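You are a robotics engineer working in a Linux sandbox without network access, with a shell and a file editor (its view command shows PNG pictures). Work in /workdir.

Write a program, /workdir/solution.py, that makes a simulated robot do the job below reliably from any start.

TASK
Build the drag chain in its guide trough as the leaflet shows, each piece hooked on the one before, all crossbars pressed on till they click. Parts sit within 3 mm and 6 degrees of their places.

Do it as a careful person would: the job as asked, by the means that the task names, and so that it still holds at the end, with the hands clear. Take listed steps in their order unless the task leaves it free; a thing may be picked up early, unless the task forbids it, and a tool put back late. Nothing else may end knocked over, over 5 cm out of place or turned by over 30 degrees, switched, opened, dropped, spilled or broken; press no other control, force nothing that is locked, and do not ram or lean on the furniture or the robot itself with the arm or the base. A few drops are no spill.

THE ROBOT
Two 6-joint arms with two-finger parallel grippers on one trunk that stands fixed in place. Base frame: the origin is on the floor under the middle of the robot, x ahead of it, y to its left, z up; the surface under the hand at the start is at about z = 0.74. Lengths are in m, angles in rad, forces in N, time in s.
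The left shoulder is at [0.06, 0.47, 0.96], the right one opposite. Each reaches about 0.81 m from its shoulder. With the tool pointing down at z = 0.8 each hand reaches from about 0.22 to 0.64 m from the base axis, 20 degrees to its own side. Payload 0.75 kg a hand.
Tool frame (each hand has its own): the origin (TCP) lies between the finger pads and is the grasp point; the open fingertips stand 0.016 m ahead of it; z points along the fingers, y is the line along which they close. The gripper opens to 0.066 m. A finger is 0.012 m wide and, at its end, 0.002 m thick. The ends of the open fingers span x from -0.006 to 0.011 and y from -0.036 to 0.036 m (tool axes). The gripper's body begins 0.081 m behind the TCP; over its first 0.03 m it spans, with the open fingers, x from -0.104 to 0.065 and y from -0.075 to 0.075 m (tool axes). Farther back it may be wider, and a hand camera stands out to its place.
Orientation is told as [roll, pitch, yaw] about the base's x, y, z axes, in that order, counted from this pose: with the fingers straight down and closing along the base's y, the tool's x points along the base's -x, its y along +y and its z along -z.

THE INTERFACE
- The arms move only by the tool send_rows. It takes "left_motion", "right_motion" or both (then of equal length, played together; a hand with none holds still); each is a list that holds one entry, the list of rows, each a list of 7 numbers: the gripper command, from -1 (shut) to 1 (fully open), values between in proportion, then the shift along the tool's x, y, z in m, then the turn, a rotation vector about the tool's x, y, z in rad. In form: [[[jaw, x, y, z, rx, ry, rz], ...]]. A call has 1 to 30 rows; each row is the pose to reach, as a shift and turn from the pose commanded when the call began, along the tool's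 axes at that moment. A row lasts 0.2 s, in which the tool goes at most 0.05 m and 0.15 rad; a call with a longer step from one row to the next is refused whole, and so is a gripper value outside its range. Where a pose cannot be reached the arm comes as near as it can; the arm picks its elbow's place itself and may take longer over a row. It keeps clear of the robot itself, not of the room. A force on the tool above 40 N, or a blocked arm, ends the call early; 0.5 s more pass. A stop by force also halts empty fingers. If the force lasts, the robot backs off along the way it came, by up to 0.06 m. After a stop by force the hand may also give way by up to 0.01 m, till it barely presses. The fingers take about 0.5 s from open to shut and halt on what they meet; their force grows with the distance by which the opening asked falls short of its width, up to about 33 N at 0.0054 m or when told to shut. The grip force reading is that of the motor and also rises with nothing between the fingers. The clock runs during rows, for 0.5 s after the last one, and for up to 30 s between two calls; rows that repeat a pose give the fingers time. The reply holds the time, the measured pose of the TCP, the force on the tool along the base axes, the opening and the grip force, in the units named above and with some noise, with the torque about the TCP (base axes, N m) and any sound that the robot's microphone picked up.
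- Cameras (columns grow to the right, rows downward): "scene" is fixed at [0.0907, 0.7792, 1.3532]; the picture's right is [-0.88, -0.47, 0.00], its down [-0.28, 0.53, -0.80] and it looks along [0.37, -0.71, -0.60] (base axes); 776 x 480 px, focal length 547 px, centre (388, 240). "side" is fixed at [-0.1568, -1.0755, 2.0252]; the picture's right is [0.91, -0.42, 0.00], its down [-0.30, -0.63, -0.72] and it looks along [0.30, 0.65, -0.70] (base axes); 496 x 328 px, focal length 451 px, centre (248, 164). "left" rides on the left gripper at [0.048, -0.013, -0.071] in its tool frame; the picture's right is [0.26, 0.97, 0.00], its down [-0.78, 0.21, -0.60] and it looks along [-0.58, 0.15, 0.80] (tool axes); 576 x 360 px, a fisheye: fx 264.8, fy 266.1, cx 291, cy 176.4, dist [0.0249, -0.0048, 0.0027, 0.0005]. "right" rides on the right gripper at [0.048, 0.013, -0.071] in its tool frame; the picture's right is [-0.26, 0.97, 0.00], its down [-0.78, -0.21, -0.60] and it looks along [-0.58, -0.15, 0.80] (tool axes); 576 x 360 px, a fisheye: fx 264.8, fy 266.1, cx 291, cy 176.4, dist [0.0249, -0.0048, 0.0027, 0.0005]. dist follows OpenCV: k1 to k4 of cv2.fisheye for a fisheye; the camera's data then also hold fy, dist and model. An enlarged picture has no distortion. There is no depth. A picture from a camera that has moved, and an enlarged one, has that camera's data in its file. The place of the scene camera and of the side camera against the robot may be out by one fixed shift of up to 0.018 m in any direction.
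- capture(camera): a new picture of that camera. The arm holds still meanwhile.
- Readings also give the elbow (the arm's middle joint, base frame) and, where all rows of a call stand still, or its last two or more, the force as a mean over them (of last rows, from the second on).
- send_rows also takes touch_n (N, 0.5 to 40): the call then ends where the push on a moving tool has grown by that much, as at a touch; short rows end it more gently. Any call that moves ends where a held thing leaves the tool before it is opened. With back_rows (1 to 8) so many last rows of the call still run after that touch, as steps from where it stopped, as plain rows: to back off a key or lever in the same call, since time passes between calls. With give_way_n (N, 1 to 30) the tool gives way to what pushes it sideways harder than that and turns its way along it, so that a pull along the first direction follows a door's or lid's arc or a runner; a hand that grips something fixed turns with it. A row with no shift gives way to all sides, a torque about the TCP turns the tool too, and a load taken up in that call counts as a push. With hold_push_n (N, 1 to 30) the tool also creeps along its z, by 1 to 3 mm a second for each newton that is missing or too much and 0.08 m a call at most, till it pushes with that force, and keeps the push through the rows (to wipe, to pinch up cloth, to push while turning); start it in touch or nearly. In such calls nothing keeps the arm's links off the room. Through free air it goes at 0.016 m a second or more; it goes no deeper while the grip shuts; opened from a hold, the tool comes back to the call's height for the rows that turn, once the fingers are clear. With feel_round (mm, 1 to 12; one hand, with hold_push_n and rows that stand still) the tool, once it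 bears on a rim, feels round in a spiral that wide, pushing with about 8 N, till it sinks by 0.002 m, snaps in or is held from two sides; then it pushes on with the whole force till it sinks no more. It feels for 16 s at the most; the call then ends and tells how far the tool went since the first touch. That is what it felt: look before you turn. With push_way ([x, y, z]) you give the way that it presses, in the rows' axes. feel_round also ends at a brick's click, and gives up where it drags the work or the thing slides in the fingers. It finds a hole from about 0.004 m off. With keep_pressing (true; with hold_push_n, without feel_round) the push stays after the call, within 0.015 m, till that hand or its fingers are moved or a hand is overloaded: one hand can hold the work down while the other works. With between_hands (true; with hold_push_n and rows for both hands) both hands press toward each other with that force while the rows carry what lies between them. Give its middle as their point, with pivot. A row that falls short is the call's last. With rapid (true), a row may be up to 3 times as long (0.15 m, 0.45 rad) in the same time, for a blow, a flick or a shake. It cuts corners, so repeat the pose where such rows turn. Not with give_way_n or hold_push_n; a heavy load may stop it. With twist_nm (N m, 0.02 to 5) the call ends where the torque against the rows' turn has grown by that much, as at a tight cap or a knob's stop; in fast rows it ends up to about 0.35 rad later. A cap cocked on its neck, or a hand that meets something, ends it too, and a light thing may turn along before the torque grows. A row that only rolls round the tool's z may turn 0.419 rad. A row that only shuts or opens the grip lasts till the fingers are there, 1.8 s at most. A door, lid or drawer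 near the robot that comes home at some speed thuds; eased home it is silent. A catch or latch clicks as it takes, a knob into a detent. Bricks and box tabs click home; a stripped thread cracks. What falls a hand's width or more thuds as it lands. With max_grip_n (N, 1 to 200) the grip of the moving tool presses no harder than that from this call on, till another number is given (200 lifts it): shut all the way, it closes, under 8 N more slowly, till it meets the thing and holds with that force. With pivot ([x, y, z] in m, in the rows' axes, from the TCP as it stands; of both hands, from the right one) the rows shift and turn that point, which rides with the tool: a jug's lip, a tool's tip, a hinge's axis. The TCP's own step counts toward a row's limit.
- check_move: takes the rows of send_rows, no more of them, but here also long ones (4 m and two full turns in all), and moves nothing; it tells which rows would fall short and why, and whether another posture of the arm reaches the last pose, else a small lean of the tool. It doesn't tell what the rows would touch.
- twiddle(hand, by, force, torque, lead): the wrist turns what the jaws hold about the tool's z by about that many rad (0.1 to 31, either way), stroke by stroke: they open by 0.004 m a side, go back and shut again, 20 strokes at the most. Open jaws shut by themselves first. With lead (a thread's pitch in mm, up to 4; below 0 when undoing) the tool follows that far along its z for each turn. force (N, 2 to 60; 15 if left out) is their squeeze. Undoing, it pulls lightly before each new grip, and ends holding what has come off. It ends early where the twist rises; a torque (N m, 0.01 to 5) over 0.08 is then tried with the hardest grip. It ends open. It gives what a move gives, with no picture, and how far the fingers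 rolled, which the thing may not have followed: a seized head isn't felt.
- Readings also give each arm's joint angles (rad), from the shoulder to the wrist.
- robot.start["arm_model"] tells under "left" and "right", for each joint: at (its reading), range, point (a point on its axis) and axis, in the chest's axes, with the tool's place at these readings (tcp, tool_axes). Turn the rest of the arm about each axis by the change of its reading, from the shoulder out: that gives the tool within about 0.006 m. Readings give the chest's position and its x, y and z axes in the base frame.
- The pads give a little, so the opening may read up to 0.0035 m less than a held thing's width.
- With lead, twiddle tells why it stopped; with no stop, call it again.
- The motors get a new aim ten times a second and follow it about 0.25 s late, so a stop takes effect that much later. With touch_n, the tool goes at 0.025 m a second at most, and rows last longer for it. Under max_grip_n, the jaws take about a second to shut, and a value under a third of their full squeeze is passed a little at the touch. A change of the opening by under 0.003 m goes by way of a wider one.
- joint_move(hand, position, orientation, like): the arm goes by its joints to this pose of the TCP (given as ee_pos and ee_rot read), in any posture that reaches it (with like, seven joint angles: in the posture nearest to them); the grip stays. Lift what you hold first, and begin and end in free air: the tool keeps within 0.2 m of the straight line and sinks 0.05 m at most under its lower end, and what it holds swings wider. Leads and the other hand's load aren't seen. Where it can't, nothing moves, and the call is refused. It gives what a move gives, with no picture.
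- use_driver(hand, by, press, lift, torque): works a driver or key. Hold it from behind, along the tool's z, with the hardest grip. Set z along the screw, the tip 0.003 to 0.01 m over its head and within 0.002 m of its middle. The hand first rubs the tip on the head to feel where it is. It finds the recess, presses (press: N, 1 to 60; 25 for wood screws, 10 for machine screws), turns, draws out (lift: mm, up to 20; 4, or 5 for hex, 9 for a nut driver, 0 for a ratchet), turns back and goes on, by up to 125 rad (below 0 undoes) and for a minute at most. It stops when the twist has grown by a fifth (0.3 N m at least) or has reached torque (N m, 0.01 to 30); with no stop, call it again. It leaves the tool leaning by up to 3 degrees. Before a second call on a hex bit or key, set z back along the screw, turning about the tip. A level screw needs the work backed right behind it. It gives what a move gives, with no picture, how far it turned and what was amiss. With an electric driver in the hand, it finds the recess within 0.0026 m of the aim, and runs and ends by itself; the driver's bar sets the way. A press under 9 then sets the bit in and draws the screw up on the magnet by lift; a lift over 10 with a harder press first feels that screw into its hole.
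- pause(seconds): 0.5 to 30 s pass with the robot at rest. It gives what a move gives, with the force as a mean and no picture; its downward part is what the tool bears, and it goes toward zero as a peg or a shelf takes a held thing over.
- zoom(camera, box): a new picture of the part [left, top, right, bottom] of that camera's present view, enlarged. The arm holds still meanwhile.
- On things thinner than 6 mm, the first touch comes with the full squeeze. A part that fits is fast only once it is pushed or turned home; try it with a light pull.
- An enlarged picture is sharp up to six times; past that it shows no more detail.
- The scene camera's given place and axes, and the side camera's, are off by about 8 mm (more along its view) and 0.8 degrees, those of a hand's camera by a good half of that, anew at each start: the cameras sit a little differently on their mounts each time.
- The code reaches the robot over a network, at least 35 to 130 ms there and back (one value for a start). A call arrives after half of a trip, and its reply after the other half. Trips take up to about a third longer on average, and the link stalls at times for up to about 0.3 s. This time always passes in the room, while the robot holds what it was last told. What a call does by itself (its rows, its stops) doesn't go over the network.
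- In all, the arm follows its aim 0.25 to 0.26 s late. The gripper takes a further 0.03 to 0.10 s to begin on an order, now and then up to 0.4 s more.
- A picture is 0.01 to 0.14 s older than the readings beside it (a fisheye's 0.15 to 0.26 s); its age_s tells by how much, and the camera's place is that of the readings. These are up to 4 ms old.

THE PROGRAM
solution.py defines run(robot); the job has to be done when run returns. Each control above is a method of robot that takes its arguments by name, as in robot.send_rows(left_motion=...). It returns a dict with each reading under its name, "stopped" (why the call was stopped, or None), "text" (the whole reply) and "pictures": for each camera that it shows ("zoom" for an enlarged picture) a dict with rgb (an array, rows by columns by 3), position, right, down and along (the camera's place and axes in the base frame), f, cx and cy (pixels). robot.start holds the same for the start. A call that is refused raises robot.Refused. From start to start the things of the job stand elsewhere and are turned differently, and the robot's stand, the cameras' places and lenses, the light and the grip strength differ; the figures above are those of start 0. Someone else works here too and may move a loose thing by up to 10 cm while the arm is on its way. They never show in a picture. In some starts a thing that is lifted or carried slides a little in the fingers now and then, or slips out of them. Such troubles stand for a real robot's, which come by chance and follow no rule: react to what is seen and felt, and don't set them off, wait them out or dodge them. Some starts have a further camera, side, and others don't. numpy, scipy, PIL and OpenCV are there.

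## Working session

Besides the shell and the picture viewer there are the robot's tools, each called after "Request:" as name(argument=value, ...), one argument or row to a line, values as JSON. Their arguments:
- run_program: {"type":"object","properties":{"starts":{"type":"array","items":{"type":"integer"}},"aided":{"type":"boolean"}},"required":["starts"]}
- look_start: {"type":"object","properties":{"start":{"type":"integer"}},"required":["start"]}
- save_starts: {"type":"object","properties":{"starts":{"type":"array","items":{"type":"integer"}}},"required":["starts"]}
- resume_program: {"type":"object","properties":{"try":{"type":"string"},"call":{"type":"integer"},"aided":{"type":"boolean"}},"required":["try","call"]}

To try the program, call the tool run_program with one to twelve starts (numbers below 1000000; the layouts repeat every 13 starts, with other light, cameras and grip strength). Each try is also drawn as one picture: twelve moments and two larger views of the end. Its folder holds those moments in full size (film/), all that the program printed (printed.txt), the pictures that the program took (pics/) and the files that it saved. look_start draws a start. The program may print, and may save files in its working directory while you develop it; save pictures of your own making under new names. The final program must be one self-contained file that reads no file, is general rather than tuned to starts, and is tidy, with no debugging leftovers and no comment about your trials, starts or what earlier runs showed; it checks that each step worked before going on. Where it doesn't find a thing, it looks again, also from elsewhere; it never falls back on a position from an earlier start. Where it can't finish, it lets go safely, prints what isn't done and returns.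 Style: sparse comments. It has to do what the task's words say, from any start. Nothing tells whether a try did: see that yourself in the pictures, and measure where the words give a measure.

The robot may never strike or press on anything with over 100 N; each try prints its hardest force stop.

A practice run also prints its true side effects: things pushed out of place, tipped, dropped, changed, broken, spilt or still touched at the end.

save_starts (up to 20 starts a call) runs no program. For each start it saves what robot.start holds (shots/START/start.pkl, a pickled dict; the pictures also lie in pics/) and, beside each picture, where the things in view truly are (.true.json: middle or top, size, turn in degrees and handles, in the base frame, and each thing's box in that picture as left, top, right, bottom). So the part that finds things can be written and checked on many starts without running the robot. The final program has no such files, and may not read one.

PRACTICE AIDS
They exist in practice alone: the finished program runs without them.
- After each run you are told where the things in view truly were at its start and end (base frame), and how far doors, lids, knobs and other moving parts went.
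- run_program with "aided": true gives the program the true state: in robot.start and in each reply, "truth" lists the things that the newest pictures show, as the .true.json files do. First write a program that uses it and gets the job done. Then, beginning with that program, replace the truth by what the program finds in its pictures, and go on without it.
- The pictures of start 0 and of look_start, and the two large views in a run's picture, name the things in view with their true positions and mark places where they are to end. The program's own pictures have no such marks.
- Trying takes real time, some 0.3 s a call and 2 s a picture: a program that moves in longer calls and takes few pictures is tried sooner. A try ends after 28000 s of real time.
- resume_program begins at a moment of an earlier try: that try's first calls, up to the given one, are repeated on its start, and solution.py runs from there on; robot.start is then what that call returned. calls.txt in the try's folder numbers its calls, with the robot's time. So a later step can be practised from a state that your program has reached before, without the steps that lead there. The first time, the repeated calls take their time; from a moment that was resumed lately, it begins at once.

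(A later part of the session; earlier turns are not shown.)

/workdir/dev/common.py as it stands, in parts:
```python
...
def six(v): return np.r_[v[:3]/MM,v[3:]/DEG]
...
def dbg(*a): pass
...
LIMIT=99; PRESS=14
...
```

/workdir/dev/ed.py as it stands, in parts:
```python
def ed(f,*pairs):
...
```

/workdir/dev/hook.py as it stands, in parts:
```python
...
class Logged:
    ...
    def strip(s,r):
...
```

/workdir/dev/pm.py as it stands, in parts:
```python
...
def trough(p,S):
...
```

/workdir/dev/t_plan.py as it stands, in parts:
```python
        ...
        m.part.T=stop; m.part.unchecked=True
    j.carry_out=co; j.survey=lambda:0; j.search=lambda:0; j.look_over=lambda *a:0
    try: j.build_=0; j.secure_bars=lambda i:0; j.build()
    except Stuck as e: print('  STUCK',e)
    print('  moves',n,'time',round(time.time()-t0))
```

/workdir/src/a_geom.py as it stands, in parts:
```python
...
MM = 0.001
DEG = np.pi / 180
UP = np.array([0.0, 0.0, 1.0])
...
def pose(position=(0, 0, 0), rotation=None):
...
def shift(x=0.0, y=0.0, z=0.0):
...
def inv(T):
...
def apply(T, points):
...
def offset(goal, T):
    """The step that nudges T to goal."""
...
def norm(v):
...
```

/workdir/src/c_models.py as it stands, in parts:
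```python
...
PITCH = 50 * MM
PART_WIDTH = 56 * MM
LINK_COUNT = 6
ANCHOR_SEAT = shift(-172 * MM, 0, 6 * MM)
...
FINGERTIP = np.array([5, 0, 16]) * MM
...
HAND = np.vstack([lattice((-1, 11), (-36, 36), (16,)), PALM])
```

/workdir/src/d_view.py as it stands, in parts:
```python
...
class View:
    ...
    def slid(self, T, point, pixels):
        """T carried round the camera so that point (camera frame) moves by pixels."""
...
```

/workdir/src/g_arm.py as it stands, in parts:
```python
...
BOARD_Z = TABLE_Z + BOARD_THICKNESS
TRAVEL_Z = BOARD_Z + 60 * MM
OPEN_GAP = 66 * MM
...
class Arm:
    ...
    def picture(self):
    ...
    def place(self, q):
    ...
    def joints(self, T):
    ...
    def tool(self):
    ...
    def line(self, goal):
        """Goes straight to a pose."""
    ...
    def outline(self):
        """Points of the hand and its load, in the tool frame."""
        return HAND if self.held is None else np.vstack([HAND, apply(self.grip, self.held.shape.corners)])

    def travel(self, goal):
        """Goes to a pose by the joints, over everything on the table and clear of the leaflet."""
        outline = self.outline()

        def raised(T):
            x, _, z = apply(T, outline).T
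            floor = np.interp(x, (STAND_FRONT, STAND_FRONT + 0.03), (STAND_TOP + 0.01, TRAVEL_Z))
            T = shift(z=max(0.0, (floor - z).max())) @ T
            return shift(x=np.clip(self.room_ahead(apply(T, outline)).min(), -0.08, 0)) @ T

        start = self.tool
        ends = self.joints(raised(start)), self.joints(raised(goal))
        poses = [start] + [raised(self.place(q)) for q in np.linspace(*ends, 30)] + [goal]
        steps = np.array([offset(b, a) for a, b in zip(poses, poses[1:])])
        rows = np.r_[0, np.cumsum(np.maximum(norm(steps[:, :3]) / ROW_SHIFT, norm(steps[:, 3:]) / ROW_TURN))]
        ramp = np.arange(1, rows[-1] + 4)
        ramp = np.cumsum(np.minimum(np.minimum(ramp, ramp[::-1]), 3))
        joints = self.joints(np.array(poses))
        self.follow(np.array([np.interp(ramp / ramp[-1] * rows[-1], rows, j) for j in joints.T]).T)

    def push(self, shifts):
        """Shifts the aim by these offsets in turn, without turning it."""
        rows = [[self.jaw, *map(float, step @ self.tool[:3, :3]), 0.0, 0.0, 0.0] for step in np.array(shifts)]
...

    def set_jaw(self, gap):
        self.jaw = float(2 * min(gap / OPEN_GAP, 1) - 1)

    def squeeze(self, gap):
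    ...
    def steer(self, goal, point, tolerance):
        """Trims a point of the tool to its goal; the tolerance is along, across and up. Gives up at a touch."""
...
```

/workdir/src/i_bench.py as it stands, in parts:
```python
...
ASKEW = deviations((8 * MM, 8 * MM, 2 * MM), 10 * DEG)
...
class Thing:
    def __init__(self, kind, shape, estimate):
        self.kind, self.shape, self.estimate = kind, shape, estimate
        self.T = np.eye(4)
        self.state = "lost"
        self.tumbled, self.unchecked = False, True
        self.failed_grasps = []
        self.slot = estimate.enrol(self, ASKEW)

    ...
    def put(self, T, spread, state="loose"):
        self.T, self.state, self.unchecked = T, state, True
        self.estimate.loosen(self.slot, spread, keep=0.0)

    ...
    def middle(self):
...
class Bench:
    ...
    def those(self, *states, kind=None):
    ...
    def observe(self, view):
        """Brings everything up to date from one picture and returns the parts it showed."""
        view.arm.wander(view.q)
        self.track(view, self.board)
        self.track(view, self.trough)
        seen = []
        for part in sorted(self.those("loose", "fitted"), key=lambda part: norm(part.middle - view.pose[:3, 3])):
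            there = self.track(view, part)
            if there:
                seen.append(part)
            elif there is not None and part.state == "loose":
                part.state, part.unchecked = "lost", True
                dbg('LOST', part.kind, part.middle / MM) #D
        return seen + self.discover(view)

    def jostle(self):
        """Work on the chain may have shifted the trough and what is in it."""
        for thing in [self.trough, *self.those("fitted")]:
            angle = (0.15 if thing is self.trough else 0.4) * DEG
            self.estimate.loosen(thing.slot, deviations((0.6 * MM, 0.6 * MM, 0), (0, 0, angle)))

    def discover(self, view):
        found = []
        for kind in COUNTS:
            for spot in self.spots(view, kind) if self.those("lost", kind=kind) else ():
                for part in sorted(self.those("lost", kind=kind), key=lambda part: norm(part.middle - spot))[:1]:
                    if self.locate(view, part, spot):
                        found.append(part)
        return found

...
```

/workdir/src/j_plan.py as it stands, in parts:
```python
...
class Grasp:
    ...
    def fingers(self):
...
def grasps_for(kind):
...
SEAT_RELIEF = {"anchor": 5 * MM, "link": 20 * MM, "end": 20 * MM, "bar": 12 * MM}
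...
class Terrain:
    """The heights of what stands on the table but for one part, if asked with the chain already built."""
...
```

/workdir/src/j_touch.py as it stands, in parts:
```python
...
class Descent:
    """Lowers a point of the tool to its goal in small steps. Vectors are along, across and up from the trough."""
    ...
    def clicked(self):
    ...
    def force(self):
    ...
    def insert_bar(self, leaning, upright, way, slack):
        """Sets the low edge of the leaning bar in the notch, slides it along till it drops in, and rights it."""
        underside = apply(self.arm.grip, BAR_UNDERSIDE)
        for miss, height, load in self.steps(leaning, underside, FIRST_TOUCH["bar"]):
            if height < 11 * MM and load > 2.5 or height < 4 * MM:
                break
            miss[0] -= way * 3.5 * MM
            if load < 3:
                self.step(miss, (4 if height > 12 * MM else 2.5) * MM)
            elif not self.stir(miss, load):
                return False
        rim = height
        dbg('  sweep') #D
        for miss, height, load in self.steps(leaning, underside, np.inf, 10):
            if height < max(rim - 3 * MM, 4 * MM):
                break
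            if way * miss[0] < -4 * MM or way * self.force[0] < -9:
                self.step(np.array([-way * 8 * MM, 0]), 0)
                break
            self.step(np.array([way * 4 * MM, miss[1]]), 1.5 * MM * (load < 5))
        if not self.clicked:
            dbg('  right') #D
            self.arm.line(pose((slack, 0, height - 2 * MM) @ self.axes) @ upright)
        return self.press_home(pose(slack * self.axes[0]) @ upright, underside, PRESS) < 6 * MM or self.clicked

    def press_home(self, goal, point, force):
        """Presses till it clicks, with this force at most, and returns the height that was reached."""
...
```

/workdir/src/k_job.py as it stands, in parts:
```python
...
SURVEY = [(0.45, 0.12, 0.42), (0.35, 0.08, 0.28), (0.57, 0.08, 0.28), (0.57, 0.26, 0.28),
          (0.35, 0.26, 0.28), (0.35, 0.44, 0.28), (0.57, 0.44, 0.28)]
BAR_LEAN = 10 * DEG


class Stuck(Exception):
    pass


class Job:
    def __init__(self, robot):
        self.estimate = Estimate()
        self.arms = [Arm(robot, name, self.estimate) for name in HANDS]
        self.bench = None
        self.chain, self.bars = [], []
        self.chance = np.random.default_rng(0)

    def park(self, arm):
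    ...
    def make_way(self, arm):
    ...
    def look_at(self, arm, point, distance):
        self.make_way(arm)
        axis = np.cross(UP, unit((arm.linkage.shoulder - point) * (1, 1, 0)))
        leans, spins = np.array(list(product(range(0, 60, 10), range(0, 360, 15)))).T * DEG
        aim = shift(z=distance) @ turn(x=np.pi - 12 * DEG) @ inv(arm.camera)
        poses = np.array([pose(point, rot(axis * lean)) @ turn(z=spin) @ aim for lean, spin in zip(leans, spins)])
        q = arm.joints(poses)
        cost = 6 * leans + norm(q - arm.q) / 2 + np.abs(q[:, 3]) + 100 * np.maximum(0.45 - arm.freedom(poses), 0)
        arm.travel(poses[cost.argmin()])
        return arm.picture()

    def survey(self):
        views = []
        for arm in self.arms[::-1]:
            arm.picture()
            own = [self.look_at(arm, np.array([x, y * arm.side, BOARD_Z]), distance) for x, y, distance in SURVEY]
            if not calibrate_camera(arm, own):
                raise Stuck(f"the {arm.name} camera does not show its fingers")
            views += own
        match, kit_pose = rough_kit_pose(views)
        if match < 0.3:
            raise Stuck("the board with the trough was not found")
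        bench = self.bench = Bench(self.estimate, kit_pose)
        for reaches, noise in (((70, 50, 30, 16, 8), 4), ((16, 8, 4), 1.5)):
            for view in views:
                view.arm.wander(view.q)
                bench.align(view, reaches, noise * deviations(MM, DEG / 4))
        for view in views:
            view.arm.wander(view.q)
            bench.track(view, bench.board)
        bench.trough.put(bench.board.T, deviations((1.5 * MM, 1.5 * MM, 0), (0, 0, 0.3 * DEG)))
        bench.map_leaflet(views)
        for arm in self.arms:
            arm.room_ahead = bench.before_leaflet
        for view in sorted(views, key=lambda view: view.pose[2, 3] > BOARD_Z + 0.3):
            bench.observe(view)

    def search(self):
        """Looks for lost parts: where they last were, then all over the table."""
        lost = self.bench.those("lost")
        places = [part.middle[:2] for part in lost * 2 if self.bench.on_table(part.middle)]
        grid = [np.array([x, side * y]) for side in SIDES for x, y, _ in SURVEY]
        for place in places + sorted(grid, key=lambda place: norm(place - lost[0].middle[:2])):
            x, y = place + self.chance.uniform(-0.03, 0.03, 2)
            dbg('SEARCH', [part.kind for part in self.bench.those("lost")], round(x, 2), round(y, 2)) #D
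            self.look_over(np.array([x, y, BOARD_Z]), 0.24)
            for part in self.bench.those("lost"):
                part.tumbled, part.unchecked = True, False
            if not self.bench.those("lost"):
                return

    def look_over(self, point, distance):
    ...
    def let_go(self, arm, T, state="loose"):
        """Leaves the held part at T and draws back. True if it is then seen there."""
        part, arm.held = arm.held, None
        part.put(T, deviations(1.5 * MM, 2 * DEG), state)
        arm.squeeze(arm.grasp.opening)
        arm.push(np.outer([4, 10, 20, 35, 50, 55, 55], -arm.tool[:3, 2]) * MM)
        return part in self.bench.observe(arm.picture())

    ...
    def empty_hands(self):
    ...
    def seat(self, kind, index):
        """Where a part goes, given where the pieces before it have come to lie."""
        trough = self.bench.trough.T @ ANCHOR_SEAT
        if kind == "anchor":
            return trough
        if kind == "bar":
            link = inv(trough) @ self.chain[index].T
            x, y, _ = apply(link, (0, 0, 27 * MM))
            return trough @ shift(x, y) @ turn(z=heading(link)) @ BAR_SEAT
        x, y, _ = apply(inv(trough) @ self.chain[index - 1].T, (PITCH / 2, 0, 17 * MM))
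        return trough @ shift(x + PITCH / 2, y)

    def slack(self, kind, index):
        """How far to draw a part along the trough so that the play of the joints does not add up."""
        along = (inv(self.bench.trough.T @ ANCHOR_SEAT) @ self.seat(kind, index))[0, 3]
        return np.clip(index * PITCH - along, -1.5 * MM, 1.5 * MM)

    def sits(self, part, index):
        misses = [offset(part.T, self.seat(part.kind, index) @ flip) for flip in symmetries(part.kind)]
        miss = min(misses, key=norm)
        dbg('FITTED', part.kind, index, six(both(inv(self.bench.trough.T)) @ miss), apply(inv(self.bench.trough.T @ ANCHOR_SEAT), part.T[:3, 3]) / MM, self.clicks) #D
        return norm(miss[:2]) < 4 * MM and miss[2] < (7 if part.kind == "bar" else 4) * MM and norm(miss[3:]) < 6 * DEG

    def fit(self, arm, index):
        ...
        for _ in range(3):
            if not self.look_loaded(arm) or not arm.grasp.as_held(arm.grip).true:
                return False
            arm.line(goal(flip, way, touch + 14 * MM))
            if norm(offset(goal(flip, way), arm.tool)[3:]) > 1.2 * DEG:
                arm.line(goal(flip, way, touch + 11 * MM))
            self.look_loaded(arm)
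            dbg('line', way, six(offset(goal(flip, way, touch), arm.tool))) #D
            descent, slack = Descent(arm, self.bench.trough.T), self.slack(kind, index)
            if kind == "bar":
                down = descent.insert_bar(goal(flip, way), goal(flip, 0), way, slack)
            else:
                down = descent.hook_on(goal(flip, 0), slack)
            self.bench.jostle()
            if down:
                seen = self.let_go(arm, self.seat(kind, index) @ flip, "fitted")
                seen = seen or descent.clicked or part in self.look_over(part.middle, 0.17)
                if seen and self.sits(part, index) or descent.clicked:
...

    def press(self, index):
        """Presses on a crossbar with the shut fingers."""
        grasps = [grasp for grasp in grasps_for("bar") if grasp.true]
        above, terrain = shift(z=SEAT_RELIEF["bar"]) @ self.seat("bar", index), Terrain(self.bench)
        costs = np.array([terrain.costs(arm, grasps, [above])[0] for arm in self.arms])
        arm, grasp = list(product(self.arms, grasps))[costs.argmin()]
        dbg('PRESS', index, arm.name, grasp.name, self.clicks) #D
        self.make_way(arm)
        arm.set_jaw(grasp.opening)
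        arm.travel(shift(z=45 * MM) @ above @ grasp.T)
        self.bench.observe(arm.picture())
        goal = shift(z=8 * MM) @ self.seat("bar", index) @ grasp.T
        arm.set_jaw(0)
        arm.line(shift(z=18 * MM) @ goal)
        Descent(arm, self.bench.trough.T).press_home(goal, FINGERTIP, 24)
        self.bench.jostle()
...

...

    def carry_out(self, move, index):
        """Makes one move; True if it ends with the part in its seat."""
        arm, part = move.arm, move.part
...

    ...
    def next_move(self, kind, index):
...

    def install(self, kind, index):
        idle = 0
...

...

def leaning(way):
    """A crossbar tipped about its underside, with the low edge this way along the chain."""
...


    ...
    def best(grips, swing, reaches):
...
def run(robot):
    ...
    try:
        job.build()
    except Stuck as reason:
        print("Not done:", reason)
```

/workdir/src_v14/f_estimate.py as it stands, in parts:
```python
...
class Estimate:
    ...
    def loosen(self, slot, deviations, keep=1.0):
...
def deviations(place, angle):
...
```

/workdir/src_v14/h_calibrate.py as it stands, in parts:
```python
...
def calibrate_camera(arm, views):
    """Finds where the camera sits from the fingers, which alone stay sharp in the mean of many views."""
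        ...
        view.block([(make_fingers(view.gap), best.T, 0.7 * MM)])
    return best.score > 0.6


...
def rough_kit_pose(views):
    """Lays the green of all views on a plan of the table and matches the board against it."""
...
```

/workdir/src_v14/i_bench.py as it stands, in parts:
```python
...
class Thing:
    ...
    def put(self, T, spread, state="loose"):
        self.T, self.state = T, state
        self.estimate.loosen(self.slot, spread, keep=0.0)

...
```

```bash
cd /workdir; cat > /tmp/p.py <<'E'
exec(open('/workdir/dev/ed.py').read())
ed('g_arm.py','TRAVEL_Z = BOARD_Z + 60 * MM','TRAVEL_Z = BOARD_Z + 68 * MM\nSLIP_ROOM = 22 * MM',
'''        return HAND if self.held is None else np.vstack([HAND, apply(self.grip, self.held.shape.corners)])
''','''        if self.held is None:
            return HAND
        return np.vstack([HAND, apply(shift(z=SLIP_ROOM) @ self.grip, self.held.shape.corners)])
''','"""Points of the hand and its load, in the tool frame."""','"""Points of the hand and of its load, should that slide, in the tool frame."""',
''' for j in joints.T]).T)
''',''' for j in joints.T]).T)
        if self.force[2] > 12:
            raise Mishap
''')
ed('j_touch.py','underside, PRESS)','underside, 14)')
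ed('i_bench.py','        self.failed_grasps = []\n','        self.doubts = 0\n        self.failed_grasps = []\n',
'''                seen.append(part)
            elif there is not None and part.state == "loose":
''','''                seen.append(part)
                part.doubts = 0
            elif there is not None and part.state == "fitted":
                part.doubts += 1
                dbg('DOUBT', part.kind, part.middle / MM, part.doubts) #D
            elif there is not None:
''')
ed('h_calibrate.py','    return best.score > 0.6\n',"    dbg('fingers', arm.name, round(best.score, 2)) #D\n    return best.score > 0.55\n")
ed('k_job.py','BAR_LEAN = 10 * DEG\n','''LINKS = range(1, LINK_COUNT + 1)
STEPS = [("anchor", 0), *(("link", i) for i in LINKS), ("end", LINK_COUNT + 1), *(("bar", i) for i in LINKS)]
NAMES = {"anchor": "the anchor bracket", "link": "link {}", "end": "the end bracket", "bar": "crossbar {}"}
BAR_LEAN = 10 * DEG
''',('class Stuck','class Job'),'''def persist(action, tries=3):
    """Repeats an action till it reports success."""
    for _ in range(tries):
        with suppress(Mishap):
            if action():
                return True
    return False


''','self.chain, self.bars = [], []','self.fitted = []',
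('    def survey(self','        bench = self.bench = Bench'),'''    def survey(self):
        views = []
        for arm in self.arms[::-1]:
            arm.picture()
            own = [self.look_at(arm, np.array([x, y * arm.side, BOARD_Z]), distance) for x, y, distance in SURVEY]
            if not calibrate_camera(arm, own):
                return False
            views += own
        match, kit_pose = rough_kit_pose(views)
        dbg('kit', round(match, 2)) #D
        if match < 0.3:
            return False
''','''            bench.observe(view)

    def search''','''            bench.observe(view)
        return True

    def search''',
'''        self.make_way(arm)
        axis = np.cross''','''        """Takes a picture of a point, each time from a slightly different place."""
        self.make_way(arm)
        point = point + self.chance.uniform(-0.015, 0.015, 3)
        axis = np.cross''',
'''        for place in places + sorted(grid, key=lambda place: norm(place - lost[0].middle[:2])):
            x, y = place + self.chance.uniform(-0.03, 0.03, 2)
''','''        for x, y in places + sorted(grid, key=lambda place: norm(place - lost[0].middle[:2])):
''','self.chain[index].T','self.fitted[index].T','self.chain[index - 1].T','self.fitted[index - 1].T',
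('    def slack(self','    def sits('),'''    def stretch(self, T, index):
        """How far a pose lies beyond its proper place along the trough; the play of the joints adds up."""
        return (inv(self.bench.trough.T @ ANCHOR_SEAT) @ T)[0, 3] - index * PITCH

''','''            descent, slack = Descent(arm, self.bench.trough.T), self.slack(kind, index)
''','''            if self.fitted and self.fitted[-1].doubts > 1:
                return False
            descent = Descent(arm, self.bench.trough.T)
            slack = np.clip(-self.stretch(self.seat(kind, index), index), -1.5 * MM, 1.5 * MM)
''',
('    def press(self','    def carry_out('),'''    def straddle(self, index):
        """Brings a hand over a fitted crossbar. Returns the arm and the pose in which it would grasp the bar."""
        grasps = [grasp for grasp in grasps_for("bar") if grasp.true]
        above, terrain = shift(z=SEAT_RELIEF["bar"]) @ self.seat("bar", index), Terrain(self.bench)
        costs = np.array([terrain.costs(arm, grasps, [above])[0] for arm in self.arms])
        arm, grasp = list(product(self.arms, grasps))[costs.argmin()]
        self.make_way(arm)
        arm.set_jaw(grasp.opening)
        arm.travel(shift(z=45 * MM) @ above @ grasp.T)
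        arm.line(shift(z=15 * MM) @ above @ grasp.T)
        self.bench.observe(arm.picture())
        return arm, self.seat("bar", index) @ grasp.T

    def press(self, index):
        """Presses on a crossbar with the shut fingers."""
        dbg('PRESS', index, self.clicks) #D
        arm, hold = self.straddle(index)
        arm.squeeze(0)
        Descent(arm, self.bench.trough.T).press_home(shift(z=8 * MM) @ hold, FINGERTIP, 24)
        self.bench.jostle()
        arm.draw_back()

    def secure_bars(self):
        """Presses the crossbars, last one first, till a click has been heard for each."""
        count = len(self.bench.those("fitted", kind="bar"))
        for index in range(count, 0, -1):
            if self.clicks < count:
                self.press(index)
        return self.clicks >= count

    def straighten(self):
        """Looks along the chain and nudges the link that is farthest from its place. True if none needs it."""
        for index in (1, 3, 5, 7):
            self.look_over(self.fitted[index].middle, 0.19)
        stretches = [self.stretch(part.T, index) for index, part in enumerate(self.fitted[:LINK_COUNT + 2])]
        worst = 2 + np.abs(stretches[2:]).argmax()
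        dbg('STRETCH', np.array(stretches) / MM) #D
        if abs(stretches[worst]) < 1.6 * MM:
            return True
        index = min(worst, LINK_COUNT)
        arm, hold = self.straddle(index)
        hold = pose(-self.stretch(self.fitted[worst].T, worst) * self.bench.trough.T[:3, 0] + 2 * MM * UP) @ hold
        arm.steer(hold, FINGERTIP, (2, 0.5, 1.5))
        dbg('  nudge', index, six(offset(hold, arm.tool))) #D
        arm.squeeze(BAR_WIDTH + 1.0 * MM)
        dbg('  nudged', arm.gap, arm.force) #D
        arm.squeeze(BAR_WIDTH + 20 * MM)
        arm.draw_back()
        self.bench.jostle(1.5 * MM)
        return False

''',
('    def install(self','def leaning('),'''    def confirm(self, part):
        """True if a fitted part is still there; looks again while pictures leave that in doubt."""
        for distance in (0.17, 0.21, 0.25):
            if part.doubts:
                self.look_over(part.middle, distance)
        return not part.doubts

    def advance(self):
        """Makes one move toward the next step of the leaflet; True if it completes that step."""
        self.empty_hands()
        while self.fitted and not self.confirm(self.fitted[-1]):
            part = self.fitted.pop()
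            part.put(part.T, ASKEW, "lost")
        kind, index = STEPS[len(self.fitted)]
        move = self.next_move(kind, index)
        done = move and self.carry_out(move, index)
        if done:
            self.fitted.append(move.part)
        return done

    def build(self):
        if not persist(self.survey):
            return
        for _ in range(2 * len(STEPS)):
            if len(self.fitted) > LIMIT: return #D
            if len(self.fitted) < len(STEPS) and not persist(self.advance, 12):
                return
            persist(self.secure_bars, 1)
            if len(self.fitted) == len(STEPS):
                persist(self.straighten, 4)
                persist(self.secure_bars, 2)
                return

    def withdraw(self):
        self.empty_hands()
        for arm in self.arms:
            self.park(arm)
        return True

    def faults(self):
        faults = [NAMES[kind].format(index) + " is not in its place"
                  for step, (kind, index) in enumerate(STEPS)
                  if step >= len(self.fitted) or self.fitted[step].doubts > 1 or not self.sits(self.fitted[step], index)]
        bars = sum(part.kind == "bar" for part in self.fitted)
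        return faults + [f"{bars - self.clicks} of the crossbars did not click"] * (self.clicks < bars)


''',
'        arm.push(np.outer([4, 10, 20, 35, 50, 55, 55], -arm.tool[:3, 2]) * MM)\n','        arm.draw_back()\n',
('    try:\n        job.build()',None),'''    try:
        job.build()
    except robot.Refused as refusal:
        print("The robot refused a move:", refusal)
    with suppress(robot.Refused):
        persist(job.withdraw)
    faults = job.faults()
    print("Not done: " + "; ".join(faults) if faults else "The chain is built and every crossbar has clicked.")
''')
ed('g_arm.py','    def set_jaw(','''    def draw_back(self):
        self.push(np.outer([4, 10, 20, 35, 50, 55, 55], -self.tool[:3, 2]) * MM)

    def set_jaw(''')
ed('c_models.py','PART_WIDTH = 56 * MM','BAR_WIDTH = 13 * MM')
ed('i_bench.py',('    def jostle(self','    def discover'),'''    def jostle(self, by=0.8 * MM):
        """Work on the chain may have shifted the trough and what is in it."""
        self.estimate.loosen(self.trough.slot, deviations((0.5 * MM, 0.5 * MM, 0), (0, 0, 0.15 * DEG)))
        for part in self.those("fitted"):
            self.estimate.loosen(part.slot, deviations((by, by, 0), (0, 0, 0.4 * DEG)))

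''','self.T, self.state, self.unchecked = T, state, True','self.T, self.state = T, state\n        self.unchecked, self.doubts = True, 0')
E
python3 /tmp/p.py; grep -n PART_WIDTH src/*.py; sed -i 's/j\.chain/j.fitted/' dev/hook.py dev/common.py; sed -i 's/j.survey=lambda:0/j.survey=lambda:1; j.straighten=lambda:1/; s/j.secure_bars=lambda i:0/j.secure_bars=lambda:1/; s/except Stuck as e/except KeyError as e/' dev/t_plan.py; python3 dev/t_plan.py 14_108;  python3 dev/build.py hook
```

```text
108 layout 4 lost []
   bar 0 8.9 [ 0.58 -0.01  0.76] l w13f[-0.-0.-90.]p40y0r0 (array([0.4 , 0.07]), 1.0)
   link 6 8.3 [ 0.66 -0.29  0.76] r w56f[0.0.0.]p-30y0r7 (array([ 0.43, -0.25]), 1.0)
  moves [16] time 13
```

Request:
run_program(
  starts=[110,111,112,114,115,116,117,119],
  aided=true,
)

```text
start 110: the program ran to its end; ended at 920 s after 621 calls; force stops 0; side effects: none; picture: runs/017_start110/film.png
truly, at the start (base frame, m): blue anchor bracket middle [0.532, -0.024, 0.767], turned -87.0 degrees; orange end bracket middle [0.559, -0.118, 0.767], turned -175.0 degrees; loose chain link middle [0.301, 0.152, 0.767], turned 159.0 degrees; loose chain link middle [0.425, 0.2, 0.767], turned -95.0 degrees; loose chain link middle [0.557, 0.233, 0.767], turned -27.0 degrees; loose chain link middle [0.301, -0.458, 0.767], turned -7.0 degrees; loose chain link middle [0.282, -0.29, 0.767], turned -82.0 degrees; loose chain link middle [0.587, -0.438, 0.764], turned -8.0 degrees; white crossbar middle [0.42, 0.28, 0.755], turned -124.0 degrees; white crossbar middle [0.501, 0.065, 0.76], turned -12.0 degrees; white crossbar middle [0.316, -0.002, 0.76], turned -25.0 degrees; white crossbar middle [0.509, -0.364, 0.76], turned -11.0 degrees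; white crossbar middle [0.376, -0.235, 0.76], turned -176.0 degrees; white crossbar middle [0.37, -0.468, 0.76], turned 10.0 degrees; guide trough middle [0.432, -0.115, 0.76], turned -90.0 degrees; chain kit board middle [0.42, -0.115, 0.745], turned -90.0 degrees
truly, at the end (base frame, m): blue anchor bracket middle [0.43, 0.058, 0.773], turned -90.0 degrees; orange end bracket middle [0.432, -0.292, 0.773], turned -90.0 degrees; loose chain link middle [0.43, 0.007, 0.773], turned -90.0 degrees; loose chain link middle [0.431, -0.192, 0.773], turned -90.0 degrees; loose chain link middle [0.431, -0.243, 0.773], turned -90.0 degrees; loose chain link middle [0.43, -0.043, 0.773], turned -90.0 degrees; loose chain link middle [0.43, -0.142, 0.773], turned -90.0 degrees; loose chain link middle [0.43, -0.092, 0.773], turned -90.0 degrees; white crossbar middle [0.43, 0.007, 0.782], turned 90.0 degrees; white crossbar middle [0.431, -0.243, 0.782], turned -89.0 degrees; white crossbar middle [0.43, -0.043, 0.782], turned 90.0 degrees; white crossbar middle [0.43, -0.092, 0.782], turned -90.0 degrees; white crossbar middle [0.431, -0.192, 0.782], turned -90.0 degrees; white crossbar middle [0.43, -0.142, 0.782], turned 90.0 degrees; green wiping cloth middle [0.408, 0.468, 0.759], its own corners [[0.383, 0.537, 0.741], [0.32, 0.457, 0.759], [0.358, 0.43, 0.759], [0.471, 0.55, 0.741]], 28% lying open; yellow wiping cloth middle [0.642, 0.464, 0.756], its own corners [[0.552, 0.446, 0.752], [0.587, 0.372, 0.741], [0.685, 0.382, 0.742], [0.669, 0.564, 0.741]], 36% lying open
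The chain is built and every crossbar has clicked.

start 111: the program ran to its end; ended at 939 s after 619 calls; force stops 0; side effects: none; picture: runs/017_start111/film.png
truly, at the start (base frame, m): blue anchor bracket middle [0.591, 0.231, 0.767], turned -113.0 degrees; orange end bracket middle [0.595, -0.016, 0.767], turned -133.0 degrees; loose chain link middle [0.377, 0.432, 0.766], turned 119.0 degrees; loose chain link middle [0.464, 0.393, 0.767], turned -90.0 degrees; loose chain link middle [0.546, 0.43, 0.766], turned 75.0 degrees; loose chain link middle [0.334, -0.255, 0.767], turned 44.0 degrees; loose chain link middle [0.451, -0.363, 0.765], turned -103.0 degrees; loose chain link middle [0.599, -0.369, 0.764], turned -6.0 degrees; white crossbar middle [0.346, -0.034, 0.76], turned -100.0 degrees; white crossbar middle [0.32, 0.103, 0.755], turned -80.0 degrees; white crossbar middle [0.367, 0.233, 0.76], turned -15.0 degrees; white crossbar middle [0.419, -0.153, 0.76], turned -18.0 degrees; white crossbar middle [0.599, -0.161, 0.76], turned -136.0 degrees; white crossbar middle [0.321, 0.215, 0.76], turned -3.0 degrees; guide trough middle [0.482, 0.035, 0.76], turned -90.0 degrees; chain kit board middle [0.47, 0.035, 0.745], turned -90.0 degrees
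truly, at the end (base frame, m): blue anchor bracket middle [0.481, 0.208, 0.773], turned -90.0 degrees; orange end bracket middle [0.481, -0.142, 0.773], turned -90.0 degrees; loose chain link middle [0.481, 0.057, 0.773], turned -90.0 degrees; loose chain link middle [0.48, 0.107, 0.773], turned -90.0 degrees; loose chain link middle [0.481, 0.156, 0.773], turned -90.0 degrees; loose chain link middle [0.48, 0.007, 0.773], turned -90.0 degrees; loose chain link middle [0.48, -0.043, 0.773], turned -90.0 degrees; loose chain link middle [0.48, -0.093, 0.773], turned -90.0 degrees; white crossbar middle [0.48, 0.007, 0.782], turned -90.0 degrees; white crossbar middle [0.481, 0.057, 0.782], turned 90.0 degrees; white crossbar middle [0.481, 0.156, 0.782], turned 90.0 degrees; white crossbar middle [0.48, -0.043, 0.782], turned -90.0 degrees; white crossbar middle [0.48, -0.093, 0.782], turned -90.0 degrees; white crossbar middle [0.48, 0.107, 0.782], turned 90.0 degrees; green wiping cloth middle [0.458, 0.618, 0.759], its own corners [[0.432, 0.687, 0.741], [0.37, 0.607, 0.759], [0.408, 0.58, 0.759], [0.52, 0.701, 0.741]], 28% lying open; short black tube middle [0.589, -0.58, 0.802], turned -90.0 degrees
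The chain is built and every crossbar has clicked.

start 112: the program ran to its end; ended at 1007 s after 685 calls; force stops 0; side effects: none; picture: runs/017_start112/film.png
truly, at the start (base frame, m): blue anchor bracket middle [0.328, 0.158, 0.767], turned 96.0 degrees; orange end bracket middle [0.611, -0.174, 0.767], turned 77.0 degrees; loose chain link middle [0.596, 0.126, 0.767], turned -19.0 degrees; loose chain link middle [0.58, -0.022, 0.767], turned -32.0 degrees; loose chain link middle [0.639, 0.24, 0.764], turned -163.0 degrees; loose chain link middle [0.363, -0.444, 0.767], turned -78.0 degrees; loose chain link middle [0.521, -0.449, 0.767], turned 156.0 degrees; loose chain link middle [0.656, -0.371, 0.76], turned -23.0 degrees; white crossbar middle [0.395, 0.33, 0.755], turned -67.0 degrees; white crossbar middle [0.537, 0.225, 0.76], turned -165.0 degrees; white crossbar middle [0.4, 0.116, 0.76], turned 0.0 degrees; white crossbar middle [0.402, -0.232, 0.76], turned -115.0 degrees; white crossbar middle [0.492, -0.349, 0.76], turned -161.0 degrees; white crossbar middle [0.355, -0.289, 0.76], turned -116.0 degrees; guide trough middle [0.482, -0.065, 0.76], turned -90.0 degrees; chain kit board middle [0.47, -0.065, 0.745], turned -90.0 degrees
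truly, at the end (base frame, m): blue anchor bracket middle [0.481, 0.108, 0.773], turned -90.0 degrees; orange end bracket middle [0.481, -0.244, 0.773], turned -90.0 degrees; loose chain link middle [0.481, -0.144, 0.773], turned -90.0 degrees; loose chain link middle [0.48, 0.057, 0.773], turned -90.0 degrees; loose chain link middle [0.481, -0.193, 0.773], turned -90.0 degrees; loose chain link middle [0.48, 0.007, 0.773], turned -91.0 degrees; loose chain link middle [0.48, -0.043, 0.773], turned -90.0 degrees; loose chain link middle [0.48, -0.093, 0.773], turned -90.0 degrees; white crossbar middle [0.48, 0.057, 0.782], turned -91.0 degrees; white crossbar middle [0.48, 0.007, 0.782], turned -91.0 degrees; white crossbar middle [0.481, -0.193, 0.782], turned -90.0 degrees; white crossbar middle [0.48, -0.093, 0.782], turned 90.0 degrees; white crossbar middle [0.48, -0.043, 0.782], turned -90.0 degrees; white crossbar middle [0.481, -0.144, 0.782], turned -90.0 degrees; green wiping cloth middle [0.458, 0.518, 0.759], its own corners [[0.432, 0.587, 0.741], [0.37, 0.507, 0.759], [0.408, 0.48, 0.759], [0.52, 0.601, 0.741]], 28% lying open; short black tube middle [0.589, -0.68, 0.802], turned -90.0 degrees
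The chain is built and every crossbar has clicked.

start 114: the program ran to its end; ended at 1103 s after 713 calls; force stops 0; side effects: none; picture: runs/017_start114/film.png
truly, at the start (base frame, m): blue anchor bracket middle [0.591, 0.21, 0.767], turned -173.0 degrees; orange end bracket middle [0.633, 0.0, 0.765], turned 85.0 degrees; loose chain link middle [0.582, 0.313, 0.767], turned -11.0 degrees; loose chain link middle [0.386, 0.234, 0.767], turned 8.0 degrees; loose chain link middle [0.543, 0.436, 0.765], turned -60.0 degrees; loose chain link middle [0.381, -0.233, 0.767], turned 64.0 degrees; loose chain link middle [0.583, -0.163, 0.767], turned -81.0 degrees; loose chain link middle [0.48, -0.366, 0.764], turned 90.0 degrees; white crossbar middle [0.627, 0.136, 0.755], turned -68.0 degrees; white crossbar middle [0.318, 0.341, 0.76], turned -162.0 degrees; white crossbar middle [0.396, -0.091, 0.76], turned 129.0 degrees; white crossbar middle [0.381, -0.026, 0.76], turned -87.0 degrees; white crossbar middle [0.315, -0.374, 0.747], turned 74.0 degrees; white crossbar middle [0.315, -0.231, 0.757], turned -163.0 degrees; chain kit board middle [0.47, 0.035, 0.745], turned -90.0 degrees; guide trough middle [0.482, 0.035, 0.76], turned -90.0 degrees
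truly, at the end (base frame, m): blue anchor bracket middle [0.481, 0.208, 0.773], turned -90.0 degrees; orange end bracket middle [0.481, -0.143, 0.773], turned -90.0 degrees; loose chain link middle [0.481, 0.057, 0.773], turned -90.0 degrees; loose chain link middle [0.481, 0.157, 0.773], turned -90.0 degrees; loose chain link middle [0.481, 0.107, 0.773], turned -90.0 degrees; loose chain link middle [0.481, -0.042, 0.773], turned -90.0 degrees; loose chain link middle [0.481, -0.093, 0.773], turned -90.0 degrees; loose chain link middle [0.481, 0.008, 0.773], turned -90.0 degrees; white crossbar middle [0.481, -0.093, 0.782], turned -90.0 degrees; white crossbar middle [0.481, 0.157, 0.782], turned -90.0 degrees; white crossbar middle [0.481, 0.057, 0.782], turned 90.0 degrees; white crossbar middle [0.481, 0.107, 0.782], turned -90.0 degrees; white crossbar middle [0.481, -0.042, 0.782], turned 90.0 degrees; white crossbar middle [0.481, 0.008, 0.782], turned -91.0 degrees; green wiping cloth middle [0.458, 0.618, 0.759], its own corners [[0.433, 0.687, 0.741], [0.37, 0.607, 0.759], [0.408, 0.58, 0.759], [0.521, 0.7, 0.741]], 28% lying open; short black tube middle [0.589, -0.58, 0.802], turned -90.0 degrees
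The chain is built and every crossbar has clicked.

start 115: the program ran to its end; ended at 1128 s after 734 calls; force stops 0; side effects: none; picture: runs/017_start115/film.png
truly, at the start (base frame, m): blue anchor bracket middle [0.566, -0.048, 0.767], turned 90.0 degrees; orange end bracket middle [0.57, -0.167, 0.767], turned 81.0 degrees; loose chain link middle [0.344, 0.264, 0.767], turned 24.0 degrees; loose chain link middle [0.615, 0.165, 0.767], turned 37.0 degrees; loose chain link middle [0.539, 0.296, 0.763], turned 174.0 degrees; loose chain link middle [0.337, -0.419, 0.767], turned 30.0 degrees; loose chain link middle [0.494, -0.396, 0.767], turned 9.0 degrees; loose chain link middle [0.615, -0.44, 0.767], turned 43.0 degrees; white crossbar middle [0.327, -0.032, 0.76], turned -123.0 degrees; white crossbar middle [0.308, 0.054, 0.755], turned 56.0 degrees; white crossbar middle [0.327, -0.285, 0.76], turned -67.0 degrees; white crossbar middle [0.636, -0.318, 0.755], turned 35.0 degrees; white crossbar middle [0.4, -0.274, 0.76], turned 82.0 degrees; white crossbar middle [0.55, -0.323, 0.76], turned 29.0 degrees; guide trough middle [0.482, -0.115, 0.76], turned -90.0 degrees; chain kit board middle [0.47, -0.115, 0.745], turned -90.0 degrees
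truly, at the end (base frame, m): blue anchor bracket middle [0.482, 0.058, 0.773], turned -90.0 degrees; orange end bracket middle [0.481, -0.294, 0.773], turned -90.0 degrees; loose chain link middle [0.482, 0.006, 0.773], turned -90.0 degrees; loose chain link middle [0.481, -0.244, 0.773], turned -90.0 degrees; loose chain link middle [0.481, -0.194, 0.773], turned -90.0 degrees; loose chain link middle [0.481, -0.044, 0.773], turned -90.0 degrees; loose chain link middle [0.481, -0.095, 0.773], turned -90.0 degrees; loose chain link middle [0.481, -0.144, 0.773], turned -90.0 degrees; white crossbar middle [0.481, -0.044, 0.782], turned -90.0 degrees; white crossbar middle [0.482, 0.006, 0.782], turned -90.0 degrees; white crossbar middle [0.481, -0.194, 0.782], turned 90.0 degrees; white crossbar middle [0.481, -0.244, 0.782], turned -91.0 degrees; white crossbar middle [0.481, -0.144, 0.782], turned 90.0 degrees; white crossbar middle [0.481, -0.094, 0.782], turned 90.0 degrees; green wiping cloth middle [0.458, 0.468, 0.759], its own corners [[0.433, 0.537, 0.741], [0.37, 0.457, 0.759], [0.408, 0.43, 0.759], [0.521, 0.55, 0.741]], 28% lying open; yellow wiping cloth middle [0.692, 0.464, 0.756], its own corners [[0.602, 0.446, 0.752], [0.637, 0.372, 0.741], [0.735, 0.382, 0.742], [0.719, 0.564, 0.741]], 36% lying open
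The chain is built and every crossbar has clicked.

start 116: the program ran to its end; ended at 848 s after 574 calls; force stops 0; side effects: none; picture: runs/017_start116/film.png
truly, at the start (base frame, m): blue anchor bracket middle [0.58, -0.151, 0.767], turned 7.0 degrees; orange end bracket middle [0.606, -0.237, 0.767], turned -170.0 degrees; loose chain link middle [0.586, 0.099, 0.767], turned 87.0 degrees; loose chain link middle [0.483, 0.304, 0.767], turned 86.0 degrees; loose chain link middle [0.66, 0.254, 0.76], turned -58.0 degrees; loose chain link middle [0.435, -0.417, 0.767], turned -128.0 degrees; loose chain link middle [0.368, -0.271, 0.767], turned 134.0 degrees; loose chain link middle [0.639, -0.448, 0.764], turned 165.0 degrees; white crossbar middle [0.35, 0.301, 0.76], turned -179.0 degrees; white crossbar middle [0.391, 0.163, 0.76], turned -173.0 degrees; white crossbar middle [0.293, 0.114, 0.75], turned -174.0 degrees; white crossbar middle [0.384, -0.003, 0.76], turned 101.0 degrees; white crossbar middle [0.329, -0.136, 0.76], turned -132.0 degrees; white crossbar middle [0.314, -0.187, 0.755], turned -102.0 degrees; guide trough middle [0.482, -0.065, 0.76], turned -90.0 degrees; chain kit board middle [0.47, -0.065, 0.745], turned -90.0 degrees
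truly, at the end (base frame, m): blue anchor bracket middle [0.481, 0.108, 0.773], turned -90.0 degrees; orange end bracket middle [0.482, -0.243, 0.773], turned -90.0 degrees; loose chain link middle [0.483, -0.193, 0.773], turned -90.0 degrees; loose chain link middle [0.481, 0.056, 0.773], turned -90.0 degrees; loose chain link middle [0.482, -0.143, 0.773], turned -90.0 degrees; loose chain link middle [0.482, -0.093, 0.773], turned -90.0 degrees; loose chain link middle [0.481, -0.043, 0.773], turned -90.0 degrees; loose chain link middle [0.481, 0.006, 0.773], turned -90.0 degrees; white crossbar middle [0.481, 0.006, 0.782], turned 90.0 degrees; white crossbar middle [0.481, 0.056, 0.782], turned 90.0 degrees; white crossbar middle [0.483, -0.193, 0.782], turned 90.0 degrees; white crossbar middle [0.482, -0.143, 0.782], turned 90.0 degrees; white crossbar middle [0.482, -0.093, 0.782], turned 90.0 degrees; white crossbar middle [0.481, -0.043, 0.782], turned 90.0 degrees; green wiping cloth middle [0.458, 0.518, 0.759], its own corners [[0.433, 0.587, 0.741], [0.37, 0.507, 0.759], [0.408, 0.48, 0.759], [0.521, 0.6, 0.741]], 28% lying open; short black tube middle [0.589, -0.68, 0.802], turned -90.0 degrees
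The chain is built and every crossbar has clicked.

start 117: the program ran to its end; ended at 887 s after 620 calls; force stops 0; side effects: none; picture: runs/017_start117/film.png
truly, at the start (base frame, m): blue anchor bracket middle [0.542, 0.108, 0.767], turned -53.0 degrees; orange end bracket middle [0.544, -0.024, 0.767], turned -86.0 degrees; loose chain link middle [0.318, 0.312, 0.767], turned 50.0 degrees; loose chain link middle [0.448, 0.332, 0.767], turned -41.0 degrees; loose chain link middle [0.561, 0.397, 0.767], turned -126.0 degrees; loose chain link middle [0.309, -0.367, 0.764], turned -179.0 degrees; loose chain link middle [0.34, -0.186, 0.767], turned -176.0 degrees; loose chain link middle [0.467, -0.295, 0.767], turned 42.0 degrees; white crossbar middle [0.364, 0.193, 0.76], turned -164.0 degrees; white crossbar middle [0.362, 0.451, 0.75], turned -49.0 degrees; white crossbar middle [0.329, -0.088, 0.76], turned -98.0 degrees; white crossbar middle [0.274, 0.2, 0.76], turned -21.0 degrees; white crossbar middle [0.574, -0.189, 0.755], turned -93.0 degrees; white crossbar middle [0.607, -0.256, 0.747], turned -178.0 degrees; guide trough middle [0.432, 0.035, 0.76], turned -90.0 degrees; chain kit board middle [0.42, 0.035, 0.745], turned -90.0 degrees
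truly, at the end (base frame, m): blue anchor bracket middle [0.431, 0.208, 0.773], turned -90.0 degrees; orange end bracket middle [0.431, -0.143, 0.773], turned -90.0 degrees; loose chain link middle [0.432, 0.056, 0.773], turned -90.0 degrees; loose chain link middle [0.431, 0.156, 0.773], turned -90.0 degrees; loose chain link middle [0.431, 0.107, 0.773], turned -90.0 degrees; loose chain link middle [0.431, -0.093, 0.773], turned -90.0 degrees; loose chain link middle [0.431, -0.043, 0.773], turned -90.0 degrees; loose chain link middle [0.431, 0.007, 0.773], turned -90.0 degrees; white crossbar middle [0.431, 0.156, 0.782], turned -91.0 degrees; white crossbar middle [0.432, 0.056, 0.782], turned 90.0 degrees; white crossbar middle [0.431, 0.007, 0.782], turned 90.0 degrees; white crossbar middle [0.431, 0.107, 0.782], turned -90.0 degrees; white crossbar middle [0.431, -0.043, 0.782], turned -90.0 degrees; white crossbar middle [0.431, -0.093, 0.782], turned 90.0 degrees; green wiping cloth middle [0.408, 0.618, 0.759], its own corners [[0.383, 0.687, 0.741], [0.32, 0.607, 0.759], [0.358, 0.58, 0.759], [0.471, 0.7, 0.741]], 28% lying open; short black tube middle [0.539, -0.58, 0.802], turned -90.0 degrees
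The chain is built and every crossbar has clicked.

start 119: the program ran to its end; ended at 1047 s after 673 calls; force stops 0; side effects: none; picture: runs/017_start119/film.png
truly, at the start (base frame, m): blue anchor bracket middle [0.632, 0.2, 0.765], turned 84.0 degrees; orange end bracket middle [0.601, -0.042, 0.767], turned -149.0 degrees; loose chain link middle [0.371, 0.479, 0.767], turned 113.0 degrees; loose chain link middle [0.477, 0.45, 0.767], turned -178.0 degrees; loose chain link middle [0.681, 0.377, 0.757], turned 144.0 degrees; loose chain link middle [0.649, -0.205, 0.762], turned -35.0 degrees; loose chain link middle [0.474, -0.2, 0.767], turned -156.0 degrees; loose chain link middle [0.578, -0.327, 0.763], turned 78.0 degrees; white crossbar middle [0.367, -0.11, 0.76], turned 146.0 degrees; white crossbar middle [0.307, 0.073, 0.75], turned 176.0 degrees; white crossbar middle [0.336, 0.302, 0.76], turned 40.0 degrees; white crossbar middle [0.365, 0.173, 0.76], turned -162.0 degrees; white crossbar middle [0.42, -0.076, 0.76], turned 163.0 degrees; white crossbar middle [0.351, -0.172, 0.76], turned 80.0 degrees; guide trough middle [0.482, 0.085, 0.76], turned -90.0 degrees; chain kit board middle [0.47, 0.085, 0.745], turned -90.0 degrees
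truly, at the end (base frame, m): blue anchor bracket middle [0.482, 0.258, 0.773], turned -90.0 degrees; orange end bracket middle [0.481, -0.093, 0.773], turned -90.0 degrees; loose chain link middle [0.481, 0.156, 0.773], turned -90.0 degrees; loose chain link middle [0.481, 0.206, 0.773], turned -90.0 degrees; loose chain link middle [0.481, 0.007, 0.773], turned -90.0 degrees; loose chain link middle [0.481, -0.043, 0.773], turned -90.0 degrees; loose chain link middle [0.482, 0.056, 0.773], turned -90.0 degrees; loose chain link middle [0.481, 0.106, 0.773], turned -90.0 degrees; white crossbar middle [0.481, 0.007, 0.782], turned -90.0 degrees; white crossbar middle [0.481, 0.156, 0.782], turned -90.0 degrees; white crossbar middle [0.481, 0.106, 0.782], turned -90.0 degrees; white crossbar middle [0.481, 0.206, 0.782], turned -90.0 degrees; white crossbar middle [0.481, -0.043, 0.782], turned 90.0 degrees; white crossbar middle [0.482, 0.056, 0.782], turned -90.0 degrees; short black tube middle [0.589, -0.53, 0.802], turned -90.0 degrees; green wiping cloth middle [0.457, 0.668, 0.759], its own corners [[0.432, 0.737, 0.741], [0.37, 0.657, 0.759], [0.408, 0.63, 0.759], [0.52, 0.751, 0.741]], 28% lying open
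The chain is built and every crossbar has clicked.
```

```bash
cd /workdir; cp -r src src_v17; cat > dev/odd.py <<'E'
import sys,glob,re
for d in sorted(glob.glob(f'/workdir/runs/{int(sys.argv[1]):03d}_start*')):
    if len(sys.argv)>2 and d.split('start')[1] not in sys.argv[2:]: continue
    out=[]; mv=None; n=0; stir=0; lines=0
    for l in list(open(d+'/notes.txt'))+['[0] MOVE x x x']:
        l=re.sub(' +',' ',l.strip()); w=l.split()
        if len(w)<2: continue
        c=w[0].strip('[]'); v=[float(x) for x in re.findall(r'-?\d+\.?\d*',l)]
        if w[1]=='MOVE':
            if mv: out.append(f'{mv}:FAILED')
            if stir>2 or lines>1: out.append(f'{c}:stirs{stir}x{lines}')
            mv=c+w[2]; n+=1; stir=lines=0
        elif w[1] in('FITTED','PARKED'): mv=None
        elif w[1]=='sink': stir=max(stir,int(w[2]))
        elif w[1]=='line': lines+=1
        elif w[1]=='fingers' or w[1]=='kit': out.append(w[-1])
        elif w[1] in('LOST','HEARD'): out.append(f'{c}:{w[1]}-{w[2]}')
        elif w[1]=='DOUBT': out.append(f'{c}:doubt-{w[2]}{w[-1]}')
        elif w[1] in('SEARCH','PRESS','trough','Traceback'): out.append(f'{c}:{w[1]}')
        elif w[1]=='STOPPED': out.append(f'{c}:'+('DROP' if 'held' in l else 'STOP'))
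        elif w[1]=='slid?' and v[2]>v[1]+.1 and max(map(abs,v[3:]))>6: out.append(f'{c}:slid({v[3]:.0f},{v[5]:.0f},{v[7]:.0f}°)')
        elif w[1]=='load' and v[1]<.42: out.append(f'{c}:load{v[1]}')
        elif w[1]=='at' and v[1]>3.5: out.append(f'{c}:at{v[1]}')
        elif w[1]=='STRETCH': out.append(f'S{max(v[3:],key=abs)}')
        elif w[1]=='END': out.append('cpu'+w[-1])
    print(d.split('start')[1],f'moves{n-1}',' '.join(out)[:900])
E
python3 dev/odd.py 17; grep -hE "STRETCH|nudge" runs/017_start11[125]/notes.txt
```

```text
110 moves19 0.78 0.87 0.59 128:LOST-link 126link:FAILED S-1.6 S-1.6 cpu51
111 moves17 0.91 0.88 0.68 33:LOST-end 33:SEARCH 35:SEARCH 38:SEARCH 41:SEARCH 44:SEARCH 47:SEARCH 50:SEARCH 53:SEARCH 56:SEARCH 60:SEARCH 65:SEARCH 69:SEARCH 108:DROP 108:SEARCH 98link:FAILED 247:slid(-5,13,7°) 523:doubt-bar1 S3.7 S1.6 cpu56
112 moves19 0.89 0.9 0.65 33:LOST-link 33:LOST-link 33:LOST-link 54:LOST-bar 54:SEARCH 58:LOST-bar 58:SEARCH 295:LOST-link 507:doubt-bar1 S2.8 S1.7 S0.6 cpu58
114 moves21 0.92 0.93 0.71 33:LOST-bar 221:doubt-link1 221:doubt-link1 229:doubt-link1 285:DROP 285:SEARCH 271end:FAILED 454:LOST-bar 450bar:FAILED 456:LOST-bar 580:slid(2,-0,3°) S3.1 S2.4 S2.3 S2.0 cpu64
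115 moves20 0.9 0.93 0.64 453:slid(-1,-4,-7°) 483:PRESS 496:stirs4x1 609:DROP 609:SEARCH 595bar:FAILED S2.4 S1.7 S1.7 S1.9 cpu58
116 moves18 0.89 0.93 0.6 83:LOST-link 81link:FAILED 295:LOST-link 340:at5.6 S0.5 cpu47
117 moves17 0.87 0.87 0.64 228:LOST-bar 247:SEARCH 316:load0.41 S3.3 S1.7 S1.8 S1.4 cpu54
119 moves20 0.91 0.93 0.66 83:stirs4x1 408:stirs5x2 608:doubt-end1 S2.6 S1.3 cpu55
[594] STRETCH [1.4 2.0 2.4 3.0 3.4 2.1 3.4 3.7]
[603]   nudge 6 [-0.0 0.1 0.2 0.0 0.2 -0.4]
[604]   nudged 0.0142 [-1.4 -1.4 0.5]
[617] STRETCH [1.0 1.4 1.4 1.6 0.9 0.7 0.7 0.5]
[634] STRETCH [0.8 1.1 1.4 2.0 2.0 2.1 2.5 2.8]
[644]   nudge 6 [0.6 -0.1 -0.2 0.0 0.1 -0.2]
[645]   nudged 0.014 [-2.4 -2.0 0.6]
[657] STRETCH [0.8 1.2 1.7 1.5 1.2 1.2 1.1 1.1]
[670]   nudge 2 [-0.8 -0.2 -0.2 -0.6 0.6 0.3]
[671]   nudged 0.0141 [-2.3 3.7 0.6]
[683] STRETCH [0.6 0.8 0.1 0.2 0.2 0.6 0.5 0.5]
[655] STRETCH [0.3 0.6 1.0 1.6 1.3 1.8 2.3 2.4]
[662]   nudge 6 [-0.6 -0.5 1.1 0.4 -0.7 0.0]
[663]   nudged 0.0139 [-2.6 -1.6 0.7]
[675] STRETCH [0.7 0.9 1.4 1.5 1.7 1.5 1.2 1.7]
[681]   nudge 4 [0.7 0.5 0.4 -0.0 0.2 -0.0]
[682]   nudged 0.0139 [-1.9 -1.9 0.7]
[694] STRETCH [0.6 1.4 1.5 1.7 1.2 1.7 1.4 1.7]
[705]   nudge 3 [-0.6 0.0 -0.6 0.1 -0.1 -0.1]
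[706]   nudged 0.0141 [-3.7 -3.6 0.4]
[719] STRETCH [0.6 1.1 1.6 1.9 1.5 1.2 1.3 1.5]
[729]   nudge 3 [1.0 -0.1 1.2 0.3 0.3 -0.2]
[730]   nudged 0.0141 [-3.5 -3.6 0.6]
```

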